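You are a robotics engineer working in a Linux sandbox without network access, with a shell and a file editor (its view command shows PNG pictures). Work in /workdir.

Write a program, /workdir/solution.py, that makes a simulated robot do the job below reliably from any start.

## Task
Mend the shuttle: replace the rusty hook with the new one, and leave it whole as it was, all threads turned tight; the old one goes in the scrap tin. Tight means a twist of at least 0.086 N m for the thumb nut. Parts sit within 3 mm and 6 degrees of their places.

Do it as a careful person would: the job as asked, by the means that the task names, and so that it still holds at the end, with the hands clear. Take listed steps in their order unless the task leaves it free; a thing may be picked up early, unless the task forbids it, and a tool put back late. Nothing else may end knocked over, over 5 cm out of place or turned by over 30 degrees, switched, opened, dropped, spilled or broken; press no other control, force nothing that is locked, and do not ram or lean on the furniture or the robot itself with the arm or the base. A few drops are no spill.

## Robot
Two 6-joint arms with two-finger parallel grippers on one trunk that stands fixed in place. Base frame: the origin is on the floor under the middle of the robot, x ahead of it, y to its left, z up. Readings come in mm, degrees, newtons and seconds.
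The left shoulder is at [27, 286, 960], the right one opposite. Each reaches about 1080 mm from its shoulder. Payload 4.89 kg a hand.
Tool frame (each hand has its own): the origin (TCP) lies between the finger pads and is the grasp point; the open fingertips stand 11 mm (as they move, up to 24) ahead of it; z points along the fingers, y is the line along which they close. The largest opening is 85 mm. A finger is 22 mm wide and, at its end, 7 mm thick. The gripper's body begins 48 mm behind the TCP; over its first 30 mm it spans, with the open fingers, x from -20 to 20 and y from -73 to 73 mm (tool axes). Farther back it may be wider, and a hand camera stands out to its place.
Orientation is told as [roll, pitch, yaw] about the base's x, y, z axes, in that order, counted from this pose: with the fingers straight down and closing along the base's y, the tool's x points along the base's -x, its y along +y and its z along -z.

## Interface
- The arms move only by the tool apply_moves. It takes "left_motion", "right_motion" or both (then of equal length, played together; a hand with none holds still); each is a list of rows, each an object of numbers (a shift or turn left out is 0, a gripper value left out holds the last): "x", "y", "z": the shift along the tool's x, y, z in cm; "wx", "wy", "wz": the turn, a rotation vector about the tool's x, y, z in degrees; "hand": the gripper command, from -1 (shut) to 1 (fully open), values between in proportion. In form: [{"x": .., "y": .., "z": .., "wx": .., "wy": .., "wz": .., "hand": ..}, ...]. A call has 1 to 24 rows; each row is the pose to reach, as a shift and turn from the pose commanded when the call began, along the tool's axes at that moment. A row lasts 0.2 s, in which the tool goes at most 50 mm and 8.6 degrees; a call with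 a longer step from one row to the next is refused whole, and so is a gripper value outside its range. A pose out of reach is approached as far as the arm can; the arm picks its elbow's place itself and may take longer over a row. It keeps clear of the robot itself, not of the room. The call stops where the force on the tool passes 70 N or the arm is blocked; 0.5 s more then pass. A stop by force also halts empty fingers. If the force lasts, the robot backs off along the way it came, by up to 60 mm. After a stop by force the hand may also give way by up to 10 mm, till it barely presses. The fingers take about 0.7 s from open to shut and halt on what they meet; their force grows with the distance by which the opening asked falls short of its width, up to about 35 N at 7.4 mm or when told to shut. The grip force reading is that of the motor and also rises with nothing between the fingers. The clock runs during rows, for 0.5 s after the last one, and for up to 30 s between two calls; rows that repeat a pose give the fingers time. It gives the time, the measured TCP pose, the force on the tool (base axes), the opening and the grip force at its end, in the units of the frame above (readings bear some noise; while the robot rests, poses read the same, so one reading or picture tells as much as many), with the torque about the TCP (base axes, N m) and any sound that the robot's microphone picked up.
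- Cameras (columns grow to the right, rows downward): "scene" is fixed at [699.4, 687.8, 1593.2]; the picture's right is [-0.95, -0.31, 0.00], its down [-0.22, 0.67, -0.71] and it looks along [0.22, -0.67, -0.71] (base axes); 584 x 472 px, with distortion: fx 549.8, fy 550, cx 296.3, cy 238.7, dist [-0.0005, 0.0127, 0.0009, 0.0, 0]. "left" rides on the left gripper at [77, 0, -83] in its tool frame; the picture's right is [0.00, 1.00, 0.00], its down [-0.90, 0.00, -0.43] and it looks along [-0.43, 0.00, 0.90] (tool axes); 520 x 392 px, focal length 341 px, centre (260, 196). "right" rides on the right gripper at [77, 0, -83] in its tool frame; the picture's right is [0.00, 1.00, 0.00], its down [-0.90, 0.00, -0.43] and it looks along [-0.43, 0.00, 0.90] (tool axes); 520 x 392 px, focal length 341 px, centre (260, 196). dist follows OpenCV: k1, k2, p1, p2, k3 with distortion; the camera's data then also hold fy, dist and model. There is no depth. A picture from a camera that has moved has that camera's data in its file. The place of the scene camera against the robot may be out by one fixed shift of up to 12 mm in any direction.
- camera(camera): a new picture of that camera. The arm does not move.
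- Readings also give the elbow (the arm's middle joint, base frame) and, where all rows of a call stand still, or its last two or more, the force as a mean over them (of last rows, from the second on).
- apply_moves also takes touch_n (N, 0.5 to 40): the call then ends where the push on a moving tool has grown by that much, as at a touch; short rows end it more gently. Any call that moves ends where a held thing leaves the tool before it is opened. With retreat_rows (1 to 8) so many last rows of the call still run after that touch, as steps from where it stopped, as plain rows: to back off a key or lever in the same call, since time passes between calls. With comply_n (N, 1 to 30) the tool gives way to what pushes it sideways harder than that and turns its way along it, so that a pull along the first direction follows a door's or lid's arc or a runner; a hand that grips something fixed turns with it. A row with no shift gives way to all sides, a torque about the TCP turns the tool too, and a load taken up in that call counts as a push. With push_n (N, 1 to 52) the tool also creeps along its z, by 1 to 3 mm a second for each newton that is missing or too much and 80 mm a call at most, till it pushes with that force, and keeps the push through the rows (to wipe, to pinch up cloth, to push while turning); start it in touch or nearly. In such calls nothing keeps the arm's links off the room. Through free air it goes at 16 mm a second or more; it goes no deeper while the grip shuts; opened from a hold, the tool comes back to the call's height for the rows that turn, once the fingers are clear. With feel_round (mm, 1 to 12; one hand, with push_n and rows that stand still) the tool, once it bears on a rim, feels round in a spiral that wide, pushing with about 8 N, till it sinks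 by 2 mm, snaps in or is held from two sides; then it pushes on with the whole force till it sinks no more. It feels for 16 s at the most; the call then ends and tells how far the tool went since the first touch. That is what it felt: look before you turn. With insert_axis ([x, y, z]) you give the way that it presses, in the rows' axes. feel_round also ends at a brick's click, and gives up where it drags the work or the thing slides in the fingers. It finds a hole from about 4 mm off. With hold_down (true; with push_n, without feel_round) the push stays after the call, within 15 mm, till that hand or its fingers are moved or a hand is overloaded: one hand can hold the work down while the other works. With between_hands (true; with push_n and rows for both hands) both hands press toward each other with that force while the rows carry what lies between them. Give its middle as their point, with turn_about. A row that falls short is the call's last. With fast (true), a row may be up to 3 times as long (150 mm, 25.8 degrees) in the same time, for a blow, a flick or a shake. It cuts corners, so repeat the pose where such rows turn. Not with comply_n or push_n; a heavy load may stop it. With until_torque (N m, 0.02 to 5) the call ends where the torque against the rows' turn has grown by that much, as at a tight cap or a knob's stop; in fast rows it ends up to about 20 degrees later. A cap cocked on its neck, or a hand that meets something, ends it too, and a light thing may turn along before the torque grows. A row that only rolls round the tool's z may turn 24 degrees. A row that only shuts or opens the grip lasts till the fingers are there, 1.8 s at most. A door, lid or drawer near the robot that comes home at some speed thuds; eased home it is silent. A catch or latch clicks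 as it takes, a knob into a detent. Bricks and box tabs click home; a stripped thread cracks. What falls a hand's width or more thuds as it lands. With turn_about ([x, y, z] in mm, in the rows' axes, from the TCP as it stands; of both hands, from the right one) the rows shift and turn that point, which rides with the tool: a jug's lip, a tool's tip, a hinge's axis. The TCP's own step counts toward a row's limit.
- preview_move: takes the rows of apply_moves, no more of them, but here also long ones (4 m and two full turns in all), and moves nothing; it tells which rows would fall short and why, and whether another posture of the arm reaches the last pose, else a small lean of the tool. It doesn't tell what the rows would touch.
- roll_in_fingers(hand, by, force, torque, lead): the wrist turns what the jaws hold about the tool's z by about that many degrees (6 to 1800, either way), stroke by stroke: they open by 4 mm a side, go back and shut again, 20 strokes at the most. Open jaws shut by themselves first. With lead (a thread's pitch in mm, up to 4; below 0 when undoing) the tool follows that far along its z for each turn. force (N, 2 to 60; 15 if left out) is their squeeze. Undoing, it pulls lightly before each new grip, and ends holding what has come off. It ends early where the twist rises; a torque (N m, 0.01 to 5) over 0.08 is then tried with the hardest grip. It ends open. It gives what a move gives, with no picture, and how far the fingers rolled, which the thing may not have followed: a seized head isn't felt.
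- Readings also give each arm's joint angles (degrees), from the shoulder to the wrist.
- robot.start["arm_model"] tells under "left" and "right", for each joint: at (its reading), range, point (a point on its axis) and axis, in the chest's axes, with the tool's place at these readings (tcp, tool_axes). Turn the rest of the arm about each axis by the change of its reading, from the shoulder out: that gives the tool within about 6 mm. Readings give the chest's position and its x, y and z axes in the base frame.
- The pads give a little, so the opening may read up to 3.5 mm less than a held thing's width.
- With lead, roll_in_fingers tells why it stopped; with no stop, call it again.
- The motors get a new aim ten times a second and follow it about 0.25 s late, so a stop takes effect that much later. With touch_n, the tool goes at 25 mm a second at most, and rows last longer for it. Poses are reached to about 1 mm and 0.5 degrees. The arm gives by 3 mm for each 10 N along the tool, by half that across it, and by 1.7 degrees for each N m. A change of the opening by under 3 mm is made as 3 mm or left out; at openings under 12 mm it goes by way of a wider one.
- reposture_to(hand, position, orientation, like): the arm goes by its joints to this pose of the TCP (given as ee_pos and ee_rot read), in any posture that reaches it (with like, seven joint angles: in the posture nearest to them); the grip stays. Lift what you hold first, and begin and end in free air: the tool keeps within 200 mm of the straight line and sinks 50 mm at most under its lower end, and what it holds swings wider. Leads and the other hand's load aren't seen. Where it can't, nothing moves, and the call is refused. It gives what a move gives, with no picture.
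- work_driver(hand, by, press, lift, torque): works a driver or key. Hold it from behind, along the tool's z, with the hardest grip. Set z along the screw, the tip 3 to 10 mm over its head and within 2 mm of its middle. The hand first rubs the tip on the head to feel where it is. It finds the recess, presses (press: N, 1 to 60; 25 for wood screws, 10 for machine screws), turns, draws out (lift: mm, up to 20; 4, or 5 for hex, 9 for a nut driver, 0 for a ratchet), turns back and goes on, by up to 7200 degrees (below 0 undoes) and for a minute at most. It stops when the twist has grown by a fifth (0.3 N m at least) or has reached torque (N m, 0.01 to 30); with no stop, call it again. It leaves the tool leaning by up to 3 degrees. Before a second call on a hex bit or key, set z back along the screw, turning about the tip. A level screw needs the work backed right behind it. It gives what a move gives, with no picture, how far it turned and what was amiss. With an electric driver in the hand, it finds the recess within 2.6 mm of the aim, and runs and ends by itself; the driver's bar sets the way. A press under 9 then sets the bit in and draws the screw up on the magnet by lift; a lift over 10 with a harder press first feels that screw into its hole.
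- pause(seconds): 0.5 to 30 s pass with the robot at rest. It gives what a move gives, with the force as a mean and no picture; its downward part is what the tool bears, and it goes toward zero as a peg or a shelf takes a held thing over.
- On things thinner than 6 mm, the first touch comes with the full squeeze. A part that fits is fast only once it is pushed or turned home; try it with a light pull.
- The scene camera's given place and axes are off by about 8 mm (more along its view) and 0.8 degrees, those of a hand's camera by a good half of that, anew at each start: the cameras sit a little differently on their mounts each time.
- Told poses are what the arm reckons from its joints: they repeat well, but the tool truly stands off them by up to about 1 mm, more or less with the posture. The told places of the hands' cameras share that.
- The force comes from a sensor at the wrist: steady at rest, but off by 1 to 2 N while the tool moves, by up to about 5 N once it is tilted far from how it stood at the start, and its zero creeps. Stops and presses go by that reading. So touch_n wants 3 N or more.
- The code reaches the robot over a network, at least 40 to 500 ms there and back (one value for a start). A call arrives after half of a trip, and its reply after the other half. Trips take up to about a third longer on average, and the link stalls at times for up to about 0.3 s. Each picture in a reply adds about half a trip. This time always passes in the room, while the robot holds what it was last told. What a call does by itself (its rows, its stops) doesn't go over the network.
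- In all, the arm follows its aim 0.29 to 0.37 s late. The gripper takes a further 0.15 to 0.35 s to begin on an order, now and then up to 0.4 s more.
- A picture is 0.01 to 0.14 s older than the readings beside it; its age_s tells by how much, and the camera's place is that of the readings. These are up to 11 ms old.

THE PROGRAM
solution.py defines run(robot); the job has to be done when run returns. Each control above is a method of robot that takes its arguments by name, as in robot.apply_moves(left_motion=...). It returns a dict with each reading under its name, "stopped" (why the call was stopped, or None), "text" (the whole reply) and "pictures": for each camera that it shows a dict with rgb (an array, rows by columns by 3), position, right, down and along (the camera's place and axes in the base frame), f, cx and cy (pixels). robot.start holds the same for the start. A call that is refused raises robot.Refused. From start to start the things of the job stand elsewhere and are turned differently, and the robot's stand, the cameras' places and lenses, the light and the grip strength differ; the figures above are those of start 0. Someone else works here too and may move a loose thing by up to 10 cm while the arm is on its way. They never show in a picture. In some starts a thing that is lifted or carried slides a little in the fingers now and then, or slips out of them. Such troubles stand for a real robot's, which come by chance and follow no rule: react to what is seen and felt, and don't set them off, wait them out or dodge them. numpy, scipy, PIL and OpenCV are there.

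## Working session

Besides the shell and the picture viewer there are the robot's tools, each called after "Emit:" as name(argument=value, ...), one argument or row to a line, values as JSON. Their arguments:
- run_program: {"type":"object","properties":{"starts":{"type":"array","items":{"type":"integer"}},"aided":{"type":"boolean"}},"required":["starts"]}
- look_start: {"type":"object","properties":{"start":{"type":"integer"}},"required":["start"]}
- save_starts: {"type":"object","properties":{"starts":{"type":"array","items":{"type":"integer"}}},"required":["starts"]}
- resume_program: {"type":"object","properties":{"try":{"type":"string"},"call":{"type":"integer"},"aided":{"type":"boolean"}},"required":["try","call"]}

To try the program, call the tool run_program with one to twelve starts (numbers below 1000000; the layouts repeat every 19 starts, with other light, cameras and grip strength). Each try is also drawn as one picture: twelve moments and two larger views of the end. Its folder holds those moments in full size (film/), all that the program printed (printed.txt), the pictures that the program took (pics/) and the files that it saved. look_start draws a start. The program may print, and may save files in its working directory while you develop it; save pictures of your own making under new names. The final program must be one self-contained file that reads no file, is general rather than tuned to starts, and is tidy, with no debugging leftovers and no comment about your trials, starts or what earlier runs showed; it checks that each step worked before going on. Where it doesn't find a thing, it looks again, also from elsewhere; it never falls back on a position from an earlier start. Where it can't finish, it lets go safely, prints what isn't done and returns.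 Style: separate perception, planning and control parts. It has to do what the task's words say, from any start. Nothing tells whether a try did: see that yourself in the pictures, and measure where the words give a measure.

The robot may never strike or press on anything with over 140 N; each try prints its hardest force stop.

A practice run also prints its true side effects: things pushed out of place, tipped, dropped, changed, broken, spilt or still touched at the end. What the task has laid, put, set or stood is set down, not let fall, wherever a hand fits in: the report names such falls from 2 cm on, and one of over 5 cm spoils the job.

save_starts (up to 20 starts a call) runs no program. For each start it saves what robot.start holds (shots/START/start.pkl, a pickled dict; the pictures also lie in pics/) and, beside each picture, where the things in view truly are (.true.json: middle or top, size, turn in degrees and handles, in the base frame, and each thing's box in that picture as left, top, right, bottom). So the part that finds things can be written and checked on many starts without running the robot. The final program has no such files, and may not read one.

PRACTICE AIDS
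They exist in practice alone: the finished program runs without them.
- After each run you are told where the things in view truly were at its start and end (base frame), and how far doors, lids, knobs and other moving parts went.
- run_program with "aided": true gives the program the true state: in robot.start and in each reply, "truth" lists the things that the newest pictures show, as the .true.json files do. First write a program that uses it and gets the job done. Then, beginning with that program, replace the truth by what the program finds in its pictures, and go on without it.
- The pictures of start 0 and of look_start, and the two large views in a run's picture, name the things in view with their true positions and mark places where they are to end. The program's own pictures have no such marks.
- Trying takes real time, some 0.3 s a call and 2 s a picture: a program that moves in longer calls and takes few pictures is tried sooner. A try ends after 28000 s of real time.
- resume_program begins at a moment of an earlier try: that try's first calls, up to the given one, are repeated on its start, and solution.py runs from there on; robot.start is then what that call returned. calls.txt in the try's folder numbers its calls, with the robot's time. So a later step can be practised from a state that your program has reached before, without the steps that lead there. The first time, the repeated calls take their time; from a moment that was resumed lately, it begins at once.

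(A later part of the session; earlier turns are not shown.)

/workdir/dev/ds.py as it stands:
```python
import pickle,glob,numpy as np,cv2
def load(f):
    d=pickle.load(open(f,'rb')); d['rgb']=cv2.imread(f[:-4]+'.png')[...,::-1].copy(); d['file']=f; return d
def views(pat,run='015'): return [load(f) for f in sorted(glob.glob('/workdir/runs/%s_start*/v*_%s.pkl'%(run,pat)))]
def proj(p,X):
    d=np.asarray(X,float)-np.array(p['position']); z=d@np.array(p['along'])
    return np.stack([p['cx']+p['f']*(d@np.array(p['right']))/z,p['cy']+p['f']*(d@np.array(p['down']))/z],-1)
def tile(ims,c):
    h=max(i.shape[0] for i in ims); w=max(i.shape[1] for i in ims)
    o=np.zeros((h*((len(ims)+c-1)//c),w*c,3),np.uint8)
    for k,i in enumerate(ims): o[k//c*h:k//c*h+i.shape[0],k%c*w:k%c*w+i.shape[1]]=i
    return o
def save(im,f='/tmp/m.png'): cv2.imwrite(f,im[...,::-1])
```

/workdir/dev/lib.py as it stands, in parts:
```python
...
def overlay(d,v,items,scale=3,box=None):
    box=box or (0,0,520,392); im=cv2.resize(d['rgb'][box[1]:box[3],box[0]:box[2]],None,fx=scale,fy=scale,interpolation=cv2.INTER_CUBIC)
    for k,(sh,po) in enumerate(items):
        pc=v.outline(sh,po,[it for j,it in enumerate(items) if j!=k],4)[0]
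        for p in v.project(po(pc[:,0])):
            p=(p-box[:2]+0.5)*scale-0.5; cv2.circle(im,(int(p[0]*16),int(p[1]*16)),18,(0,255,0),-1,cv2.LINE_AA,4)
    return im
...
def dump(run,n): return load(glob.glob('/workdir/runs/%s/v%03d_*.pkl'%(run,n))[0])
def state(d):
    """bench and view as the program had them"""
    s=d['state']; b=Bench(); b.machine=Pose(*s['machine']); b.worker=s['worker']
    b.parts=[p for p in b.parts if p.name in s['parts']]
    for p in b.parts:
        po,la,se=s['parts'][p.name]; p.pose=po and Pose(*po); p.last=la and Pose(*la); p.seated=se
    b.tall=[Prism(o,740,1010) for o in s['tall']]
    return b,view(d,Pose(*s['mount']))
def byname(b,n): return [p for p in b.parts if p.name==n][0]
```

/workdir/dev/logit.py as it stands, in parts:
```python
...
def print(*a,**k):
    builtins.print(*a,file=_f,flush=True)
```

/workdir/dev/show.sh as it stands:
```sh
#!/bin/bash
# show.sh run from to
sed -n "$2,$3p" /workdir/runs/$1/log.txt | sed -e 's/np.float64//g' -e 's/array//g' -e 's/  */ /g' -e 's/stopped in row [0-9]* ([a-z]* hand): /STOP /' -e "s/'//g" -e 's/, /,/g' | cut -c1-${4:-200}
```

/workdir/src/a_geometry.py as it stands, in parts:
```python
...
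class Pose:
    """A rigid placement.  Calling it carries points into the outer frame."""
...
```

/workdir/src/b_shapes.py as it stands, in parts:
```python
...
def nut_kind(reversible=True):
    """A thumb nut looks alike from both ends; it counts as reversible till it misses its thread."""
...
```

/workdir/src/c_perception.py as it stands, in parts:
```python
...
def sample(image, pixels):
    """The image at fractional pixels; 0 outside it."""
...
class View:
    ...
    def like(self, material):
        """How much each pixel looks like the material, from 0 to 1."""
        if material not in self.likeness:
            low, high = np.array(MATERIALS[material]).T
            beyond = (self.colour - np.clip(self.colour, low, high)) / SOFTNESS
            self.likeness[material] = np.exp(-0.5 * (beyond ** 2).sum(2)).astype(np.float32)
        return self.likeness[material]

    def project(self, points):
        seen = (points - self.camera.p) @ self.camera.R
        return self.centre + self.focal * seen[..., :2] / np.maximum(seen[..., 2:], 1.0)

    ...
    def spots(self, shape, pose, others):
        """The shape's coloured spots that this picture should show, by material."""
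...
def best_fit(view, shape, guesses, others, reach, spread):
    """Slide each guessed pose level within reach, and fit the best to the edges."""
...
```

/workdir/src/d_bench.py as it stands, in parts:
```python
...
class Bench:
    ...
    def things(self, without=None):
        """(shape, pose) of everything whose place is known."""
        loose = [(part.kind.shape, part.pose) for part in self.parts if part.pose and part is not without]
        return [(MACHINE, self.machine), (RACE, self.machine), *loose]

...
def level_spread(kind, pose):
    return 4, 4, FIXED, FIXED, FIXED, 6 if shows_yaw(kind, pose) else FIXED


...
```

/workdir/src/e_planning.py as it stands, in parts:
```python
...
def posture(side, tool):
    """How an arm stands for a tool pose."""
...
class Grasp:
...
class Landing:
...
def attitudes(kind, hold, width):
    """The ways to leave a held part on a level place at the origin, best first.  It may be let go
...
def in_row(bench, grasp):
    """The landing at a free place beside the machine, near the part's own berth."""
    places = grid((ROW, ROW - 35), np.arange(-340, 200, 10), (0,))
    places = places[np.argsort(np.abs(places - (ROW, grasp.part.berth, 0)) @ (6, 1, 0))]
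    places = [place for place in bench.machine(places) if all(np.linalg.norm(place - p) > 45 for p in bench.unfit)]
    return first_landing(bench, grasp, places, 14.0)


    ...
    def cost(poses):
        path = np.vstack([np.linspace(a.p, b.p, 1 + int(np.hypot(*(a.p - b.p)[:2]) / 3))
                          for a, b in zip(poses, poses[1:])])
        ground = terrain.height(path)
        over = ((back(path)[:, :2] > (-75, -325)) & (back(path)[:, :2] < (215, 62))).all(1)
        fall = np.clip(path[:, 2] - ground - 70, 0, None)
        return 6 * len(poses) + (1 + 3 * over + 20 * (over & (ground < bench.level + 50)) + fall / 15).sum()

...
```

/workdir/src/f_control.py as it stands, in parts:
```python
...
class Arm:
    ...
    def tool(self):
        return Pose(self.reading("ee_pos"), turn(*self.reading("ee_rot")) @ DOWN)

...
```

```bash
cd /workdir; cat > /tmp/a.py <<'E'
exec(open('/workdir/dev/lib.py').read())
ims=[]
for n in (103,108,118,133):
    d=dump('028_start156',n); b,v=state(d); p=byname(b,'outer thumb nut')
    po=p.pose or v.tool*Pose(*d['state']['hold'])
    print(n,po.p,[ (q.name,q.pose and q.pose.p) for q in b.parts if q.pose and np.linalg.norm(q.pose.p-po.p)<80])
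    s=best_fit(v,p.kind.shape,[po],b.things(p),8,level_spread(p.kind,po)); print(s.score,s.edges,s.colour,s.shown,s.length,s.pose.p)
    ims.append(overlay(d,v,[(p.kind.shape,po)]+[(q.kind.shape,q.pose) for q in b.parts if q.pose and q is not p],scale=2,box=(100,72,420,392)))
save(tile(ims,2))
E
python /tmp/a.py
```

```text
103 [ 692.7  -107.81  745.1 ] [('bobbin', array([691.33, -29.5 , 745.59])), ('inner thumb nut', array([692.48, -68.8 , 745.09])), ('outer thumb nut', array([ 692.7 , -107.81,  745.1 ]))]
0.7822476625442505 0.78224766 1.0 1.0 89 [ 694.14 -106.47  745.1 ]
108 [ 692.8  -109.41  745.6 ] [('bobbin', array([691.33, -29.5 , 745.59])), ('inner thumb nut', array([692.48, -68.8 , 745.09])), ('outer thumb nut', array([ 692.8 , -109.41,  745.6 ]))]
0.37289390621733626 0.49759352 0.6419923080552972 1.0 95 [ 696.06 -113.99  745.6 ]
118 [ 692.85 -110.71  745.1 ] [('inner thumb nut', array([692.48, -68.8 , 745.09])), ('outer thumb nut', array([ 692.85, -110.71,  745.1 ]))]
0.3338909148402787 0.504885 0.5161724325376781 1.0 91 [ 695.34 -116.81  745.1 ]
133 [ 692.94 -108.95  773.3 ] [('inner thumb nut', array([692.48, -68.8 , 745.09]))]
0.26976877790671283 0.78287435 0.06369654586893737 0.8032786885245902 98 [ 691.87 -107.64  773.3 ]
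```

View /tmp/m.png

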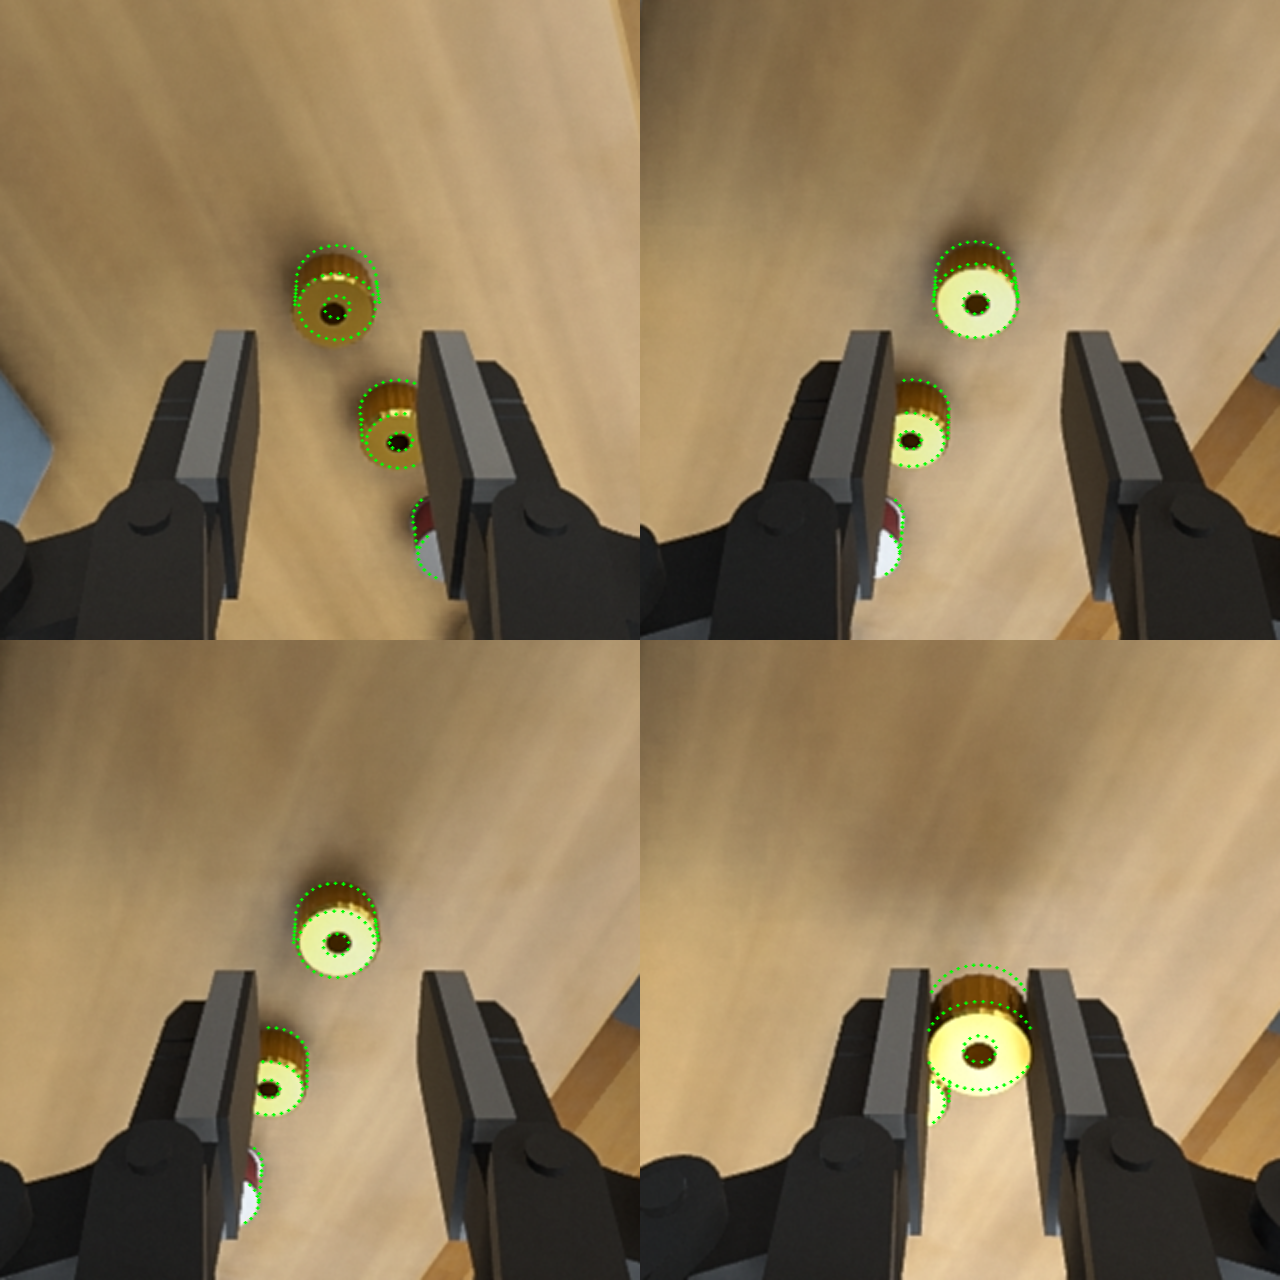

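```bash
cd /workdir; cat > /tmp/a.py <<'E'
exec(open('/workdir/dev/lib.py').read())
import collections
res=collections.defaultdict(list)
fs=sorted(glob.glob('/workdir/runs/02[2-8]_*/v*_approach.pkl')+glob.glob('/workdir/runs/02[2-8]_*/v*_inspect.pkl'))
print(len(fs))
for f in fs[::2]:
    d=load(f)
    if 'state' not in d or not d['truth']: continue
    try: b,v=state(d)
    except Exception as e: continue
    for p in b.parts:
        if not p.pose or p is b.tin or p.seated: continue
        if np.linalg.norm(p.pose.p-v.tool.p)>130: continue
        t=[t for t in d['truth'] if 'centre' in t and np.linalg.norm(np.array(t['centre'])-p.pose.p)<2.5]
        if not t or p.pose.tilt>5 and p.pose.tilt<175: continue
        for m,pts in v.spots(p.kind.shape,p.pose,b.things(p)).items():
            if len(pts)<6: continue
            px=v.project(p.pose(pts)); l=sample(v.like(m),px).mean(); c=np.median(sample(v.colour,px),0)
            res[p.name.split()[-1] if 'hook' not in p.name else p.name,m].append((l,c,f.split('/')[3]+'/'+f.split('/')[4][:4]))
for k,a in res.items():
    a.sort(key=lambda e:e[0]); L=np.array([e[0] for e in a])
    print(k,len(a),np.percentile(L,[0,1,3,10,50]))
    for e in a[:6]:
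        if e[0]<0.6: print('     %.2f'%e[0],e[1],e[2])
E
OMP_NUM_THREADS=1 python /tmp/a.py
```

```text
2831
('ring', 'black') 55 [0.42 0.54 0.84 1.   1.  ]
     0.42 [-0.26  0.41 -0.22] 028_start156/v086
('case', 'steel') 200 [0.52 0.58 0.9  0.99 1.  ]
     0.52 [-0.2   0.33 -0.96] 025_start139/v071
     0.58 [-0.22  0.37 -0.88] 028_start153/v096
     0.58 [-0.2   0.37 -0.89] 025_start134/v091
('bobbin', 'steel') 144 [0.   0.42 1.   1.   1.  ]
     0.00 [ 0.01 -0.6   0.04] 025_start133/v136
     0.02 [-0.24  0.41 -1.29] 025_start133/v128
('nut', 'brass') 193 [0.   0.   0.07 1.   1.  ]
     0.00 [-0.22  0.42 -1.28] 025_start134/v040
     0.00 [-0.22  0.41 -1.25] 025_start134/v069
     0.00 [-0.2   0.04  0.53] 028_start156/v108
     0.00 [-0.2   0.04  0.53] 028_start156/v128
     0.00 [-0.2  -0.05  0.5 ] 028_start156/v128
     0.00 [-0.2  -0.05  0.5 ] 028_start156/v108
('new hook', 'steel') 76 [0.92 0.94 0.95 0.98 1.  ]
('bobbin', 'red') 32 [0.6  0.63 0.69 0.71 0.71]
('cover', 'blue') 35 [0.97 0.97 0.99 0.99 1.  ]
('rusty hook', 'rust') 23 [0.8  0.82 0.85 0.91 0.99]
```

```bash
cd /workdir; cat > /tmp/a.py <<'E'
exec(open('/workdir/dev/lib.py').read())
ims=[]
for run,n,name in (('025_start134',40,'nut'),('025_start134',69,'nut'),('025_start133',128,'bobbin'),('028_start156',86,'ring'),('025_start139',71,'case'),('028_start153',96,'case')):
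    d=dump(run,n); b,v=state(d)
    ps=[q for q in b.parts if q.pose and q.name.endswith(name) and not q.seated]
    ims.append(overlay(d,v,[(q.kind.shape,q.pose) for q in ps],scale=1))
save(tile(ims,3))
E
python /tmp/a.py
```

```text
(no output)
```

View /tmp/m.png

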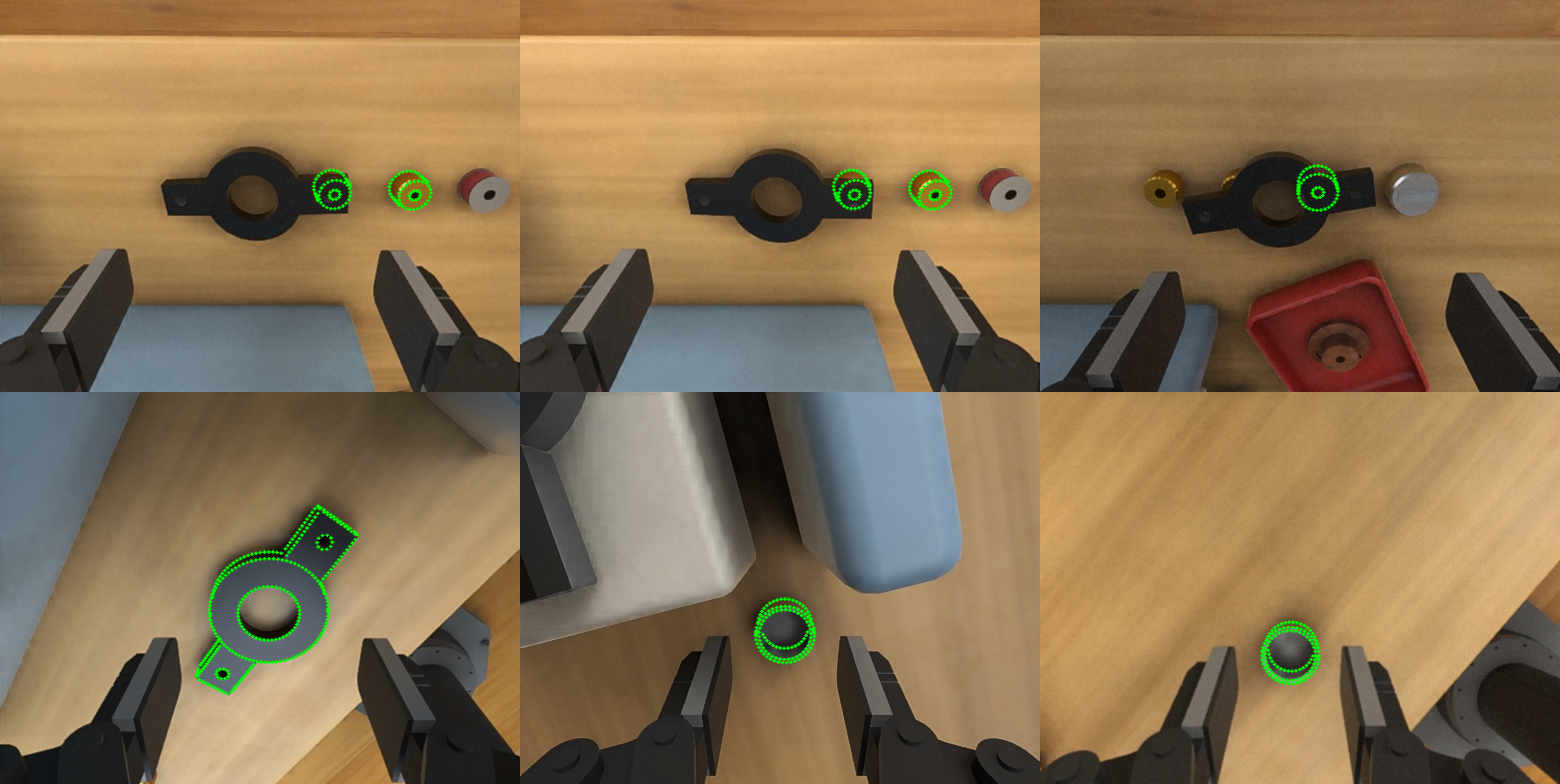

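```bash
cd /workdir; cat > /tmp/a.py <<'E'
exec(open('/workdir/dev/lib.py').read())
for run,n in (('028_start145',96),('028_start145',109),('028_start145',112),('028_start145',113),('028_start145',116),('028_start156',139),('028_start156',140)):
    d=dump(run,n); b,v=state(d); p=byname(b,'outer thumb nut'); p.kind=nut_kind(False)
    h=Pose(*d['state']['hold']); g=Grasp(p,d['side'],v.tool,h,16.8,29.8)
    print(run,n,h.p,np.round(Rotation.from_matrix(h.R).as_euler('xyz',degrees=True),1))
    for a in attitudes(p.kind,h,16.8): print('    att',a.cost.round(1),np.round(posture('right',a.tool).angles),a.tool.p,round(a.pose.tilt))
    l=in_row(b,g); print('   ->',l.cost,l.tool.p,np.round(posture('right',l.tool).angles))
E
python /tmp/a.py
```

```text
028_start145 96 [-8.44  0.   19.42] [-51.8 -18.   76.3]
    att 125.0 [ 23. -15. 264.] [-6.25 13.46 30.51] 90
    att 300.0 [  0.  54. 248.] [-4.11 -9.93 24.24] 180
   -> 124.96001295106655 [585.98  44.68 770.16] [ 23. -15. -97.]
028_start145 109 [-8.48  0.   19.38] [-51.8 -18.   76.3]
    att 300.0 [  0.  54. 248.] [-4.09 -9.88 24.25] 180
   -> 300.0 [587.66 -48.67 763.9 ] [   0.   54. -113.]
028_start145 112 [-8.88  0.   19.69] [-51.8 -18.   76.3]
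    att 124.6 [ 23. -15. 264.] [-6.31 13.97 30.51] 90
    att 300.0 [  0.  54. 248.] [-4.1  -9.89 24.76] 180
   -> 124.57428757972262 [585.93  45.18 770.16] [ 23. -15. -97.]
028_start145 113 [-9.28  0.03 19.38] [-51.8 -18.   76.3]
    att 300.0 [  0.  54. 248.] [-3.94 -9.44 24.9 ] 180
   -> 300.0 [587.82 -48.23 764.54] [   0.   54. -113.]
028_start145 116 [-8.98  0.   19.11] [-51.8 -18.   76.3]
    att 300.0 [ -0.  54. 248.] [-3.9  -9.41 24.5 ] 180
   -> 300.0 [587.86 -48.2  764.14] [  -0.   54. -113.]
028_start156 139 [-7.97 -0.   19.28] [-51.8  18.  103.7]
    att 125.0 [-23. -15. -84.] [ 6.25 12.97 30.51] 90
    att 300.0 [ -0.  54. -67.] [  4.18 -10.09  23.78] 180
   -> 124.95312598795498 [ 686.25 -112.26  770.11] [-23. -15.  96.]
028_start156 140 [-8.15  0.13 19.16] [-51.8  18.  103.7]
    att 300.0 [ -0.  54. -68.] [ 3.98 -9.95 23.86] 180
   -> 300.0 [688.57 -99.35 763.46] [ -0.  54. 112.]
```

```bash
cd /workdir; for r in 146 151; do echo == $r; n=$(grep -n '>> DROP' runs/028_start$r/log.txt | tail -1 | cut -d: -f1); dev/show.sh 028_start$r $n 2000 230 | grep -v '^ c[0-9]' | grep -v '^ v[0-9]' | head -70; done
```

```text
== 146
>> DROP bobbin case at [ -0. 72. 139.]
!! Mishap ("it isnt between the fingers",)
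 leads bobbin case [743.9 -85.9 747.1] y-88.2 t180 0.61; [745.3 -86.2 747.1] y1.3 t0 0.47 | true [744.0,-86.0,748.0] y31 t180 (3.9s)
 leads bobbin case [751. -99.7 842.1] y178.6 t90 0.74; [743.7 -86.1 747.1] y137.1 t180 0.63 | true [744.0,-86.0,748.0] y31 t180 (3.6s)
 leads bobbin case [743.7 -86.1 747.1] y-166.3 t180 0.68; [744.8 -85.8 747.1] y88.3 t0 0.51 | true [744.0,-86.0,748.0] y31 t180 (5.1s)
 locate bobbin case [ 744.1 -149.2 856.1] y-19.5 t0 0.43 (5.0s)
 leads bobbin case [743.8 -86.1 747.1] y-105.5 t180 0.67; [ 793.4 -129.2 842.1] y134.9 t90 0.57 | true [744.0,-86.0,748.0] y31 t180 (6.0s)
 locate bobbin case [ 744.1 -149.2 856.1] y-63.0 t0 0.33 (6.1s)
 leads bobbin case [743.9 -86. 747.1] y-165.3 t180 0.66; [744.8 -85.5 747.1] y76.0 t0 0.58 | true [744.0,-86.0,748.0] y31 t180 (3.8s)
 leads bobbin case [805.8 -49.7 762.4] y150.5 t180 0.50; [805.3 -49.2 762.4] y13.7 t0 0.46 | true [744.0,-86.0,748.0] y31 t180 (4.9s)
 leads bobbin case [811. -49.4 762.4] y-133.4 t180 0.46; [811.3 -49.1 762.4] y60.6 t0 0.45 (9.0s)
 leads bobbin case [743.8 -85.9 747.1] y105.3 t180 0.71; [744.8 -85.5 747.1] y-72.6 t0 0.53 | true [744.0,-86.0,748.0] y31 t180 (4.7s)
 locate bobbin case [811.1 -49.7 762.4] y-129.6 t180 0.27 (4.7s)
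 leads bobbin case [743.8 -86.2 747.1] y-120.6 t180 0.58; [744.8 -85.2 747.1] y-28.5 t0 0.53 | true [744.0,-86.0,748.0] y31 t180 (3.5s)
 locate bobbin case [811.2 -49.4 762.4] y-129.3 t180 0.15 (8.0s)
 leads bobbin case [876.1 516.1 752.1] y-140.1 t90 0.70; [742.7 -85.1 747.1] y120.2 t180 0.61 | true [744.0,-86.0,748.0] y31 t180 (1.1s)
 leads bobbin case [606.2 741. 752.1] y-54.7 t90 0.69; [928.9 519.6 752.1] y72.7 t90 0.34 | true [744.0,-86.0,748.0] y31 t180 (1.1s)
 leads bobbin case [899.8 570.1 752.1] y-147.2 t90 0.56; [898.5 517.6 752.1] y-27.3 t90 0.54 | true [744.0,-86.0,748.0] y31 t180 (1.4s)
 locate bobbin case [900.5 570.5 752.1] y-152.1 t90 0.26 (4.0s)
 leads bobbin case [793. 580.8 752.1] y-147.4 t90 0.55; [782.3 586.6 752.1] y26.0 t90 0.54 | true [744.0,-86.0,748.0] y31 t180 (1.7s)
 locate bobbin case [937.5 557.6 757.4] y162.5 t78 0.24 (5.5s)
 leads bobbin case [758.8 -81.3 842.1] y123.4 t90 0.56; [743.9 -85.6 747.1] y-179.8 t180 0.53 | true [744.0,-86.0,748.0] y31 t180 (1.1s)
 leads bobbin case [811.3 -50.5 762.4] y104.8 t180 0.55; [811. -51.1 762.4] y29.0 t0 0.51 | true [744.0,-86.0,748.0] y31 t180 (4.9s)
 leads bobbin case [ 796.7 -149.4 842.1] y147.9 t90 0.47; [800.9 -42.9 767.4] y149.3 t90 0.46 | true [744.0,-86.0,748.0] y31 t180 (3.8s)
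 locate bobbin case [ 744.4 -150.4 856.2] y9.7 t0 0.42 (4.5s)
 leads bobbin case [744.6 -85.8 747.1] y105.0 t180 0.70; [745.6 -85.6 747.1] y29.6 t0 0.60 | true [744.0,-86.0,748.0] y31 t180 (3.2s)
 locate bobbin case [ 744.4 -150.1 856.1] y56.3 t0 0.37 (6.5s)
 leads bobbin case [793.4 -42.5 767.4] y-105.5 t90 0.47; [802. -45.8 762.4] y105.2 t180 0.44 | true [744.0,-86.0,748.0] y31 t180 (2.3s)
 leads bobbin case [ 736.6 -155.9 868.1] y-135.2 t180 0.60; [ 736.8 -156.2 868.1] y29.0 t0 0.56 | true [744.0,-86.0,748.0] y31 t180 (2.2s)
 leads bobbin case [ 727.6 -119.2 842.1] y-91.0 t90 0.49; [ 764. -120.2 842.1] y-75.8 t90 0.44 | true [744.0,-86.0,748.0] y31 t180 (3.2s)
 leads bobbin case [ 697.9 -223.3 842.1] y91.4 t90 0.46; [ 739.6 -148.8 868.1] y-102.5 t180 0.43 | true [744.0,-86.0,748.0] y31 t180 (3.1s)
 locate bobbin case [ 744.1 -150.3 856.1] y-0.5 t0 0.42 (4.6s)
 leads bobbin case [744.6 -84.7 747.1] y151.9 t180 0.62; [744.6 -84.9 747.1] y-27.9 t0 0.49 | true [744.0,-86.0,748.0] y31 t180 (3.0s)
 locate bobbin case [ 744.1 -150.1 856.1] y-0.6 t0 0.43 (7.0s)
 leads bobbin case [ 738.6 -143.3 868.1] y-165.4 t180 0.53; [ 738.5 -143.5 868.1] y163.8 t180 0.51 | true [744.0,-86.0,748.0] y31 t180 (2.6s)
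 leads bobbin case [752.1 508.7 752.1] y-109.5 t90 0.31; [755.9 522.6 747.1] y-179.9 t180 0.22 | true [744.0,-86.0,748.0] y31 t180 (1.0s)
 leads bobbin case [864.8 508.6 752.1] y45.6 t90 0.57; [865.3 503.6 747.1] y134.3 t180 0.26 | true [744.0,-86.0,748.0] y31 t180 (2.7s)
 leads bobbin case [795.2 569.8 752.1] y-150.1 t90 0.51; [799.3 509.6 752.1] y-11.2 t90 0.32 | true [744.0,-86.0,748.0] y31 t180 (1.4s)
 locate bobbin case [863.7 508.1 752.1] y41.8 t90 0.32 (5.3s)
 leads bobbin case [684.9 530.4 752.1] y34.0 t90 0.52; [859.1 540.6 752.1] y165.4 t90 0.43 | true [744.0,-86.0,748.0] y31 t180 (2.7s)
 locate bobbin case [864.4 508.6 752.1] y41.2 t90 0.17 (7.5s)
>> LANDED bobbin case (([-1.,64.,8.]),180) found False [ 744.1 -150.1 856.1] y-0.6 t0 views 17 43
>> EXTRA bobbin case [744.0,-86.0,748.0] 180 views 44 46
 plan_grasp bobbin case (right,([ 744.1,-150.1,875.3]),([ -0.,0.,-106.]),37.0) (1.1s)
 track_machine [ 744.5 -150.1 739.6] y-0.2 t0[([814.0,-290.0,807.0],-90.0)] (0.3s)
 confirm bobbin case None sc None | true [744.0,-86.0,748.0] y31 t180 (0.4s)
!! Mishap ("it isnt between the fingers",)
 leads bobbin case [ 767.5 -186.3 842.1] y-92.4 t90 0.57; [808.7 -49.1 762.4] y104.2 t180 0.49 | true [744.0,-86.0,748.0] y31 t180 (2.4s)
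 leads bobbin case [ 827.8 -139.1 862.1] y-114.4 t90 0.59; [810.3 -56.7 762.4] y-46.5 t0 0.54 | true [744.0,-86.0,748.0] y31 t180 (3.6s)
 leads bobbin case [ 717.6 -115.5 842.1] y86.0 t90 0.51; [804.9 -50.8 762.4] y-15.4 t0 0.45 | true [744.0,-86.0,748.0] y31 t180 (3.6s)
 locate bobbin case [ 743.9 -150.7 856.1] y-25.6 t0 0.37 (3.8s)
 leads bobbin case [ 770.1 -127. 842.1] y147.4 t90 0.50; [ 748.7 -114.8 837.1] y102.8 t180 0.50 | true [744.0,-86.0,748.0] y31 t180 (3.8s)
 locate bobbin case [ 744.3 -150.4 856.1] y-34.7 t0 0.37 (5.7s)
 leads bobbin case [809.7 -52.6 762.4] y134.6 t180 0.46; [ 766.6 -185. 842.1] y-95.0 t90 0.46 | true [744.0,-86.0,748.0] y31 t180 (2.8s)
 leads bobbin case [ 698.9 -215.4 842.1] y88.8 t90 0.49; [ 717.1 -111.2 842.1] y91.1 t90 0.42 | true [744.0,-86.0,748.0] y31 t180 (2.9s)
 locate bobbin case [ 744. -150.4 856.1] y-46.2 t0 0.43 (4.4s)
 leads bobbin case [743.8 -85.9 747.1] y164.2 t180 0.70; [744.1 -84.7 747.1] y-15.9 t0 0.63 | true [744.0,-86.0,748.0] y31 t180 (3.4s)
 locate bobbin case [ 744. -150.1 856.1] y-27.4 t0 0.42 (6.2s)
 leads bobbin case [ 830.9 -116.4 862.1] y42.7 t90 0.52; [ 830.1 -117.4 862.1] y-131.9 t90 0.51 | true [744.0,-86.0,748.0] y31 t180 (9.2s)
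 leads bobbin case [744. -86.2 747.1] y-166.0 t180 0.70; [745.1 -85.9 747.1] y-76.7 t0 0.48 | true [744.0,-86.0,748.0] y31 t180 (3.3s)
 locate bobbin case [811.8 -49.5 762.4] y150.7 t180 0.29 (5.0s)
 leads bobbin case [743.8 -86.1 747.1] y-166.4 t180 0.62; [744.6 -84.9 747.1] y-45.5 t0 0.57 | true [744.0,-86.0,748.0] y31 t180 (2.9s)
 locate bobbin case [811.9 -49.6 762.4] y153.5 t180 0.15 (6.7s)
 leads bobbin case [ 737.9 -150.6 868.1] y148.8 t180 0.60; [ 717.9 -109.3 842.1] y-87.8 t90 0.49 | true [744.0,-86.0,748.0] y31 t180 (2.6s)
 leads bobbin case [ 718.8 -116.1 842.1] y-89.1 t90 0.54; [807. -51.5 762.4] y-136.0 t180 0.52 | true [744.0,-86.0,748.0] y31 t180 (4.2s)
 leads bobbin case [ 795.7 -108.1 842.1] y2.4 t90 0.59; [797.6 -54.1 767.4] y-34.5 t90 0.49 | true [744.0,-86.0,748.0] y31 t180 (2.7s)
 locate bobbin case [813.4 -42.5 746.9] y-137.1 t178 0.76 (1.5s)
 leads new hook [814. -47.3 762.4] y179.9 t180 0.70; [812. -45.7 762.4] y-0.1 t0 0.65 | true [813.0,-43.0,747.0] y-177 t0 (0.5s)
 leads new hook [813.1 -50.6 762.4] y-0.1 t0 0.58; [ 839.1 -125.7 857.1] y179.9 t180 0.47 | true [813.0,-43.0,747.0] y-177 t0 (0.9s)
 leads new hook [808.1 -44. 762.4] y-0.1 t0 0.55; [807. -43.8 762.4] y179.9 t180 0.53 | true [813.0,-43.0,747.0] y-177 t0 (0.6s)
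== 151
>> DROP bobbin at [ -1. 109. 137.]
!! Mishap ("it isnt between the fingers",)
 leads bobbin [967.8 110.8 760.8] y19.5 t0 0.51; [967.6 110.7 760.8] y19.5 t0 0.50 (1.3s)
 leads bobbin [754.5 160.8 753.9] y105.6 t90 0.44; [837.1 117.9 753.9] y65.9 t90 0.30 (2.1s)
 leads bobbin [962. 113.9 760.8] y19.5 t0 0.52; [757. 175.5 753.9] y-113.6 t90 0.29 (1.4s)
 locate bobbin [835.2 109. 762.3] y10.0 t76 0.33 (4.3s)
 leads bobbin [817. 111.8 753.9] y125.8 t90 0.37; [787.2 137.7 753.9] y150.5 t90 0.37 (0.7s)
 locate bobbin [754.5 160.7 753.9] y105.2 t90 0.30 (5.5s)
 leads bobbin [965.7 116.5 760.8] y19.5 t0 0.48; [965.7 116.5 760.8] y19.5 t0 0.48 (0.6s)
 leads bobbin [859.1 142.9 771.9] y148.7 t90 0.43; [850.7 133.3 771.9] y13.8 t90 0.27 (0.8s)
 locate bobbin [975.6 116.8 750.7] y19.4 t7 0.72 (4.2s)
>> LANDED bobbin None found False [975.6 116.8 750.7] y19.4 t7 views 34 39
 leads new hook [968.4 117.4 747.6] y180.0 t180 0.85; [959. 117.2 765.3] y-0.0 t0 0.63 | true [976.0,117.0,747.0] y-159 t0 (0.2s)
 leads new hook [958.4 118. 765.3] y-0.0 t0 0.47; [953.2 117.7 765.3] y180.0 t180 0.41 | true [976.0,117.0,747.0] y-159 t0 (0.2s)
 leads new hook [969. 109. 747.6] y180.0 t180 0.56; [967. 110.5 747.6] y180.0 t180 0.56 | true [976.0,117.0,747.0] y-159 t0 (0.3s)
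 locate new hook [976. 117. 749.] y-0.0 t0 0.76 (0.7s)
 track_machine [795.1 -49.8 740.1] y-0.0 t0[([864.0,-190.0,807.0],-90.0)] (0.2s)
Traceback (most recent call last):
 File "solution.py",line 1952,in run
 try: _run(robot)
 ~~~~^^^^^^^
 File "solution.py",line 1883,in run
 steps[0][1]()
 ~~~~~~~~~~~^^
 File "solution.py",line 2029,in _transfer10
 _transfer9(s,part,target,put)
 ~~~~~~~~~~^^^^^^^^^^^^^^^^^^^
 File "solution.py",line 2008,in _transfer4
 try: _transfer3(s,part,target,put); _log(>> DONE,part.name)
 ~~~~~~~~~~^^^^^^^^^^^^^^^^^^^
 File "solution.py",line 1937,in _transfer2
 def _transfer2(s,part,landing,put): _log(== %s %s%(part.name,landing.__name__)); return _transfer(s,part,landing,put)
 ~~~~~~~~~^^^^^^^^^^^^^^^^^^^^
 File "solution.py",line 1722,in transfer
 self.take(self.approach(part,target))
 ~~~~~~~~~~~~~^^^^^^^^^^^^^^
 File "solution.py",line 1585,in approach
 grasp,planned = plan_grasp(bench,part,target,self.arm.side),part.pose
 ~~~~~~~~~~^^^^^^^^^^^^^^^^^^^^^^^^^^^^^^^^^^^^
 File "solution.py",line 1927,in g
 t=_time.process_time(); r=f(*a,**k); _log( ,name,fmt(r,*a),(%.1fs)%(_time.process_time()-t)); return r
 ~^^^^^^^^
 File "solution.py",line 1133,in plan_grasp
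 if part.pose.p[2] < bench.level + 20 and terrain.overlap(part.pose(part.kind.points),-2.0) > 70:
 ^^^^^^^^^^^
AttributeError: NoneType object has no attribute p
```

```bash
cd /workdir; n=$(grep -n '>> DROP' runs/028_start150/log.txt | tail -1 | cut -d: -f1); dev/show.sh 028_start150 $((n-12)) $((n+45)) 230; for r in 148 149; do echo == $r; n=$(grep -n '>> LANDED' runs/028_start$r/log.txt | tail -1 | cut -d: -f1); dev/show.sh 028_start$r $((n-3)) $((n+12)) 230; done
```

```text
 plan_grasp cover (right,([ 592. ,-253. ,791.7]),([ 0.,38.,90.]),53.0) (1.4s)
 c711 2517 r [744.6,-50.7,910.2] [0.0,0.1,90.1] w70.4 F[-1.4,-0.1,-0.5] T-0.02 
 c712 2519 r [591.9,-253.0,911.3] [0.2,37.9,90.2] w70.4 F[-2.2,-1.0,1.1] T0.21 
 c713 2521 r [592.0,-252.9,911.3] [0.2,38.0,90.3] w53.0 F[-1.9,-0.9,0.8] T0.20 
 c714 2525 r [592.3,-252.5,826.4] [-0.1,38.2,89.6] w53.0 F[-2.1,-1.2,1.0] T0.22 {touch_n: 6} 
 v137 approach c715
 confirm cover [ 592.2 -260.1 768.3] y-0.2 t90 sc 0.95 | true [592.0,-260.0,769.0] y-180 t90 (0.1s)
 c716 2528 r [592.3,-253.4,791.9] [-0.2,38.2,89.6] w53.0 F[-2.0,-1.6,0.9] T0.23 {touch_n: 5} 
 c717 2530 r [592.4,-253.0,792.1] [-0.3,38.0,89.6] w39.4 F[-1.7,-1.1,0.9] T0.18 
 c718 2534 r [592.4,-253.4,846.3] [-0.3,38.0,89.6] w39.4 F[-2.2,-1.4,0.0] T0.22 {touch_n: 40} 
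 c719 2540 r [577.9,-257.1,846.6] [0.3,-17.1,35.1] w39.4 F[-1.0,-0.2,-0.9] T-0.03 
 c720 2542 r [572.5,-259.7,845.8] [-0.2,-38.2,14.1] w46.2 F[-1.8,0.5,-1.2] T-0.09 
>> DROP cover at [-152. -204. 94.]
 c721 2544 r [572.6,-259.5,846.0] [-0.2,-38.2,14.1] w53.0 F[-1.9,0.7,-1.5] T-0.11 
 c722 2546 r [572.5,-259.5,846.2] [-0.2,-38.2,14.1] w40.1 F[-2.1,0.3,-1.0] T-0.08 
!! Mishap (the hand met something on its way,)
 c723 2548 r [570.4,-261.2,843.9] [-1.0,-52.0,1.3] w40.1 F[-0.1,-0.5,15.5] T0.02 
 v138 carry c724
 measure_hold cover [-9.3 0. 22.7] -> None world None | true [575.0,-261.0,794.0] y-80 t91 (0.2s)
 c725 2550 r [570.7,-260.9,843.2] [-0.7,-51.8,1.0] w40.1 F[-1.5,0.1,-0.6] T-0.05 {touch_n: 4} 
 c726 2552 r [570.2,-260.9,843.2] [-0.3,-52.0,0.7] w40.1 F[-1.8,-0.1,7.0] T-0.01 {push_n: 8,insert_axis: [0.7858568931754017,0.0075550958826071,0.6183622433290292]} 
!! Mishap ("the place isnt free",)
 c727 2554 r [570.9,-260.4,838.1] [-0.6,-53.7,0.4] w39.4 F[4.1,0.7,36.5] T-0.01 
!! Mishap (the hand met something on its way,)
 c728 2556 r [566.2,-261.8,821.3] [-1.1,-50.3,1.1] w39.1 F[-0.5,-3.5,24.8] T0.10 
 v139 carry c729
 measure_hold cover [-9.3 0. 22.7] -> None world None | true [571.0,-258.0,792.0] y-31 t90 (0.2s)
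 c730 2557 r [566.3,-261.6,821.5] [-0.4,-50.0,0.6] w39.1 F[-2.0,-0.2,0.3] T-0.03 {touch_n: 4} 
 c731 2560 r [566.1,-261.6,821.6] [0.1,-50.3,0.2] w39.1 F[-2.3,-2.0,7.5] T0.02 {push_n: 8,insert_axis: [0.766044443118978,0.004487467619526244,0.6427719454059102]} 
!! Mishap ("the place isnt free",)
 c732 2562 r [566.0,-260.9,824.0] [1.0,-50.5,-0.5] w39.1 F[-1.9,0.2,-1.7] T-0.04 {touch_n: 40} 
 c733 2563 r [565.6,-261.7,828.2] [0.3,-50.2,0.0] w39.1 F[-1.9,0.1,-2.1] T-0.06 {touch_n: 40} 
 c734 2564 r [569.6,-260.5,828.2] [-0.1,-51.8,0.3] w39.1 F[-2.0,0.3,-1.8] T-0.05 
 v140 carry c735
 measure_hold cover [-9.3 0. 22.7] -> None world None | true [576.0,-255.0,800.0] y-51 t92 (0.2s)
 c736 2566 r [569.3,-260.6,822.4] [-0.2,-51.7,0.4] w39.1 F[-2.3,-0.1,-0.4] T-0.03 {touch_n: 4} 
 c737 2569 r [568.7,-260.8,822.3] [-0.5,-51.8,0.7] w39.1 F[-1.7,-0.3,9.6] T0.00 {push_n: 8,insert_axis: [0.7847763705330829,0.0021634325544616995,0.6197752558891841]} 
!! Mishap ("the place isnt free",)
 c738 2570 r [568.9,-260.7,823.0] [-0.1,-51.8,0.3] w39.1 F[-1.9,0.1,-1.8] T-0.03 {touch_n: 40} 
 c739 2571 r [569.1,-260.6,826.4] [-0.1,-51.8,0.4] w39.1 F[-2.0,-0.3,-2.3] T0.02 {touch_n: 40} 
 v141 carry c740
 measure_hold cover [-9.3 0. 22.7] -> None world None | true [575.0,-254.0,798.0] y-48 t93 (0.2s)
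 c741 2573 r [569.1,-260.8,822.7] [-0.6,-52.2,0.7] w39.1 F[-2.1,0.2,-1.1] T-0.04 {touch_n: 4} 
 c742 2576 r [568.7,-261.0,822.5] [-0.8,-52.2,0.9] w39.1 F[-1.8,0.0,6.8] T-0.03 {push_n: 8,insert_axis: [0.7901550123756904,0.0064182303491782475,0.6128734475703427]} 
!! Mishap ("the place isnt free",)
 c743 2577 r [569.3,-260.8,822.7] [-0.5,-52.2,0.6] w39.1 F[-2.2,0.1,-0.4] T-0.02 {touch_n: 40} 
 c744 2578 r [569.2,-260.8,826.5] [-0.5,-52.2,0.7] w39.1 F[-2.1,0.2,-2.0] T-0.04 {touch_n: 40} 
 v142 carry c745
 measure_hold cover [-9.3 0. 22.7] -> None world None | true [576.0,-254.0,799.0] y-51 t93 (0.2s)
 c746 2580 r [569.2,-260.6,822.8] [-0.6,-52.2,0.7] w39.1 F[-2.1,-0.2,-0.8] T-0.03 {touch_n: 4} 
 c747 2583 r [568.9,-260.6,822.6] [-0.8,-52.3,0.9] w39.1 F[-2.0,0.2,9.3] T-0.05 {push_n: 8,insert_axis: [0.7901550123756904,0.0064182303491782475,0.6128734475703427]} 
!! Mishap ("the place isnt free",)
 c748 2584 r [568.9,-260.7,822.8] [-0.6,-52.2,0.8] w39.1 F[-2.5,-0.2,-0.5] T-0.06 {touch_n: 40} 
 c749 2586 r [568.8,-260.6,826.6] [-0.5,-52.2,0.7] w39.1 F[-2.2,0.2,-1.5] T-0.05 {touch_n: 40} 
 v143 carry c750
 measure_hold cover [-9.3 0. 22.7] -> None world None | true [575.0,-253.0,799.0] y-48 t93 (0.2s)
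 c751 2588 r [569.2,-260.8,822.7] [-0.5,-52.2,0.7] w39.1 F[-2.2,0.6,-0.3] T-0.10 {touch_n: 4} 
 c752 2590 r [568.9,-260.8,822.5] [-0.7,-52.3,0.8] w39.1 F[-2.0,0.3,7.0] T-0.05 {push_n: 8,insert_axis: [0.7901550123756905,0.005348555160906479,0.6128837160304257]} 
== 148
 v014 inspect c44
 leads cover [967.3 -35.4 759.7] y174.0 t180 0.54; [ 871.1 -110.8 881.7] y-153.8 t90 0.41 | true [965.0,-35.0,761.0] y-6 t178 (39.7s)
 locate cover [965.9 -34.5 762.3] y175.0 t177 0.72 (12.7s)
>> LANDED cover (([120.,114.,21.]),178) found True [965.9 -34.5 762.3] y175.0 t177 views 12 14
 c45 154 r [937.2,-59.3,910.6] [0.3,-30.1,45.0] w85.2 F[0.0,-0.2,0.2] T-0.02 
 c46 157 r [845.3,-149.4,911.1] [-0.2,0.2,90.3] w85.2 F[0.2,0.0,0.0] T0.01 
 c47 158 r [845.3,-149.3,911.1] [-0.2,0.2,90.3] w70.3 F[0.0,0.0,-0.5] T0.00 
 c48 159 r [844.3,-148.9,901.6] [0.0,-0.3,90.3] w70.3 F[0.0,0.0,0.4] T0.01 {touch_n: 6} 
 v015 look_at_shuttle c49
 track_machine [ 844.9 -148.9 739.7] y0.0 t0[([914.0,-290.0,807.0],-90.0)] (0.3s)
 plan_grasp cover None (0.0s)
!! Failure (no hand can get at the cover,)
>> LOST cover no hand can get at the cover
 c50 162 r [844.1,-149.0,908.2] [0.0,-0.3,90.3] w70.3 F[0.1,-0.1,-0.3] T0.00 
 c51 166 r [500.0,-378.2,1091.5] [-0.1,0.0,-0.4] w70.3 F[0.1,0.1,0.0] T-0.01 
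 c52 167 r [500.0,-378.2,1091.5] [-0.1,0.0,-0.3] w85.2 F[0.0,0.1,-0.1] T-0.01 
== 149
 v057 inspect c321
 leads bobbin [847.8 25.5 753.7] y150.0 t90 0.47; [940.7 -40.5 750.2] y41.9 t90 0.45 | true [940.0,-38.0,749.0] y126 t90 (1.9s)
 locate bobbin [939.9 -37.7 749.3] y128.7 t91 0.55 (6.2s)
>> LANDED bobbin (([95.,62.,9.]),90) found True [939.9 -37.7 749.3] y-144.2 t91 views 51 57
 c322 1132 r [925.0,-53.7,910.7] [0.1,-14.9,45.1] w85.3 F[-1.5,-0.8,0.6] T-0.02 
 c323 1134 r [844.7,-100.3,910.4] [-0.2,-0.4,90.1] w85.3 F[-0.5,0.4,-0.3] T0.00 
 c324 1136 r [844.7,-100.3,910.6] [-0.2,-0.4,90.1] w70.4 F[-0.2,0.3,-0.1] T0.01 
 c325 1137 r [844.8,-100.4,902.1] [0.1,0.3,90.1] w70.4 F[-0.5,-0.2,-0.2] T0.00 {touch_n: 6} 
 v058 look_at_shuttle c326
 track_machine [ 844.8 -100.4 740.1] y0.1 t0[([914.0,-240.0,807.0],-90.0)] (0.2s)
 plan_grasp bobbin None (0.3s)
!! Failure (no hand can get at the bobbin,)
>> LOST bobbin no hand can get at the bobbin
 c327 1140 r [844.8,-100.5,908.6] [0.1,0.3,90.1] w70.4 F[0.1,0.3,-0.9] T-0.01 
 c328 1144 r [500.1,-379.9,1089.8] [0.0,0.0,-0.1] w70.4 F[0.0,0.4,-0.5] T-0.01 
 c329 1145 r [500.2,-379.9,1089.9] [0.0,0.0,-0.1] w85.3 F[0.0,0.3,-0.4] T-0.01 
```

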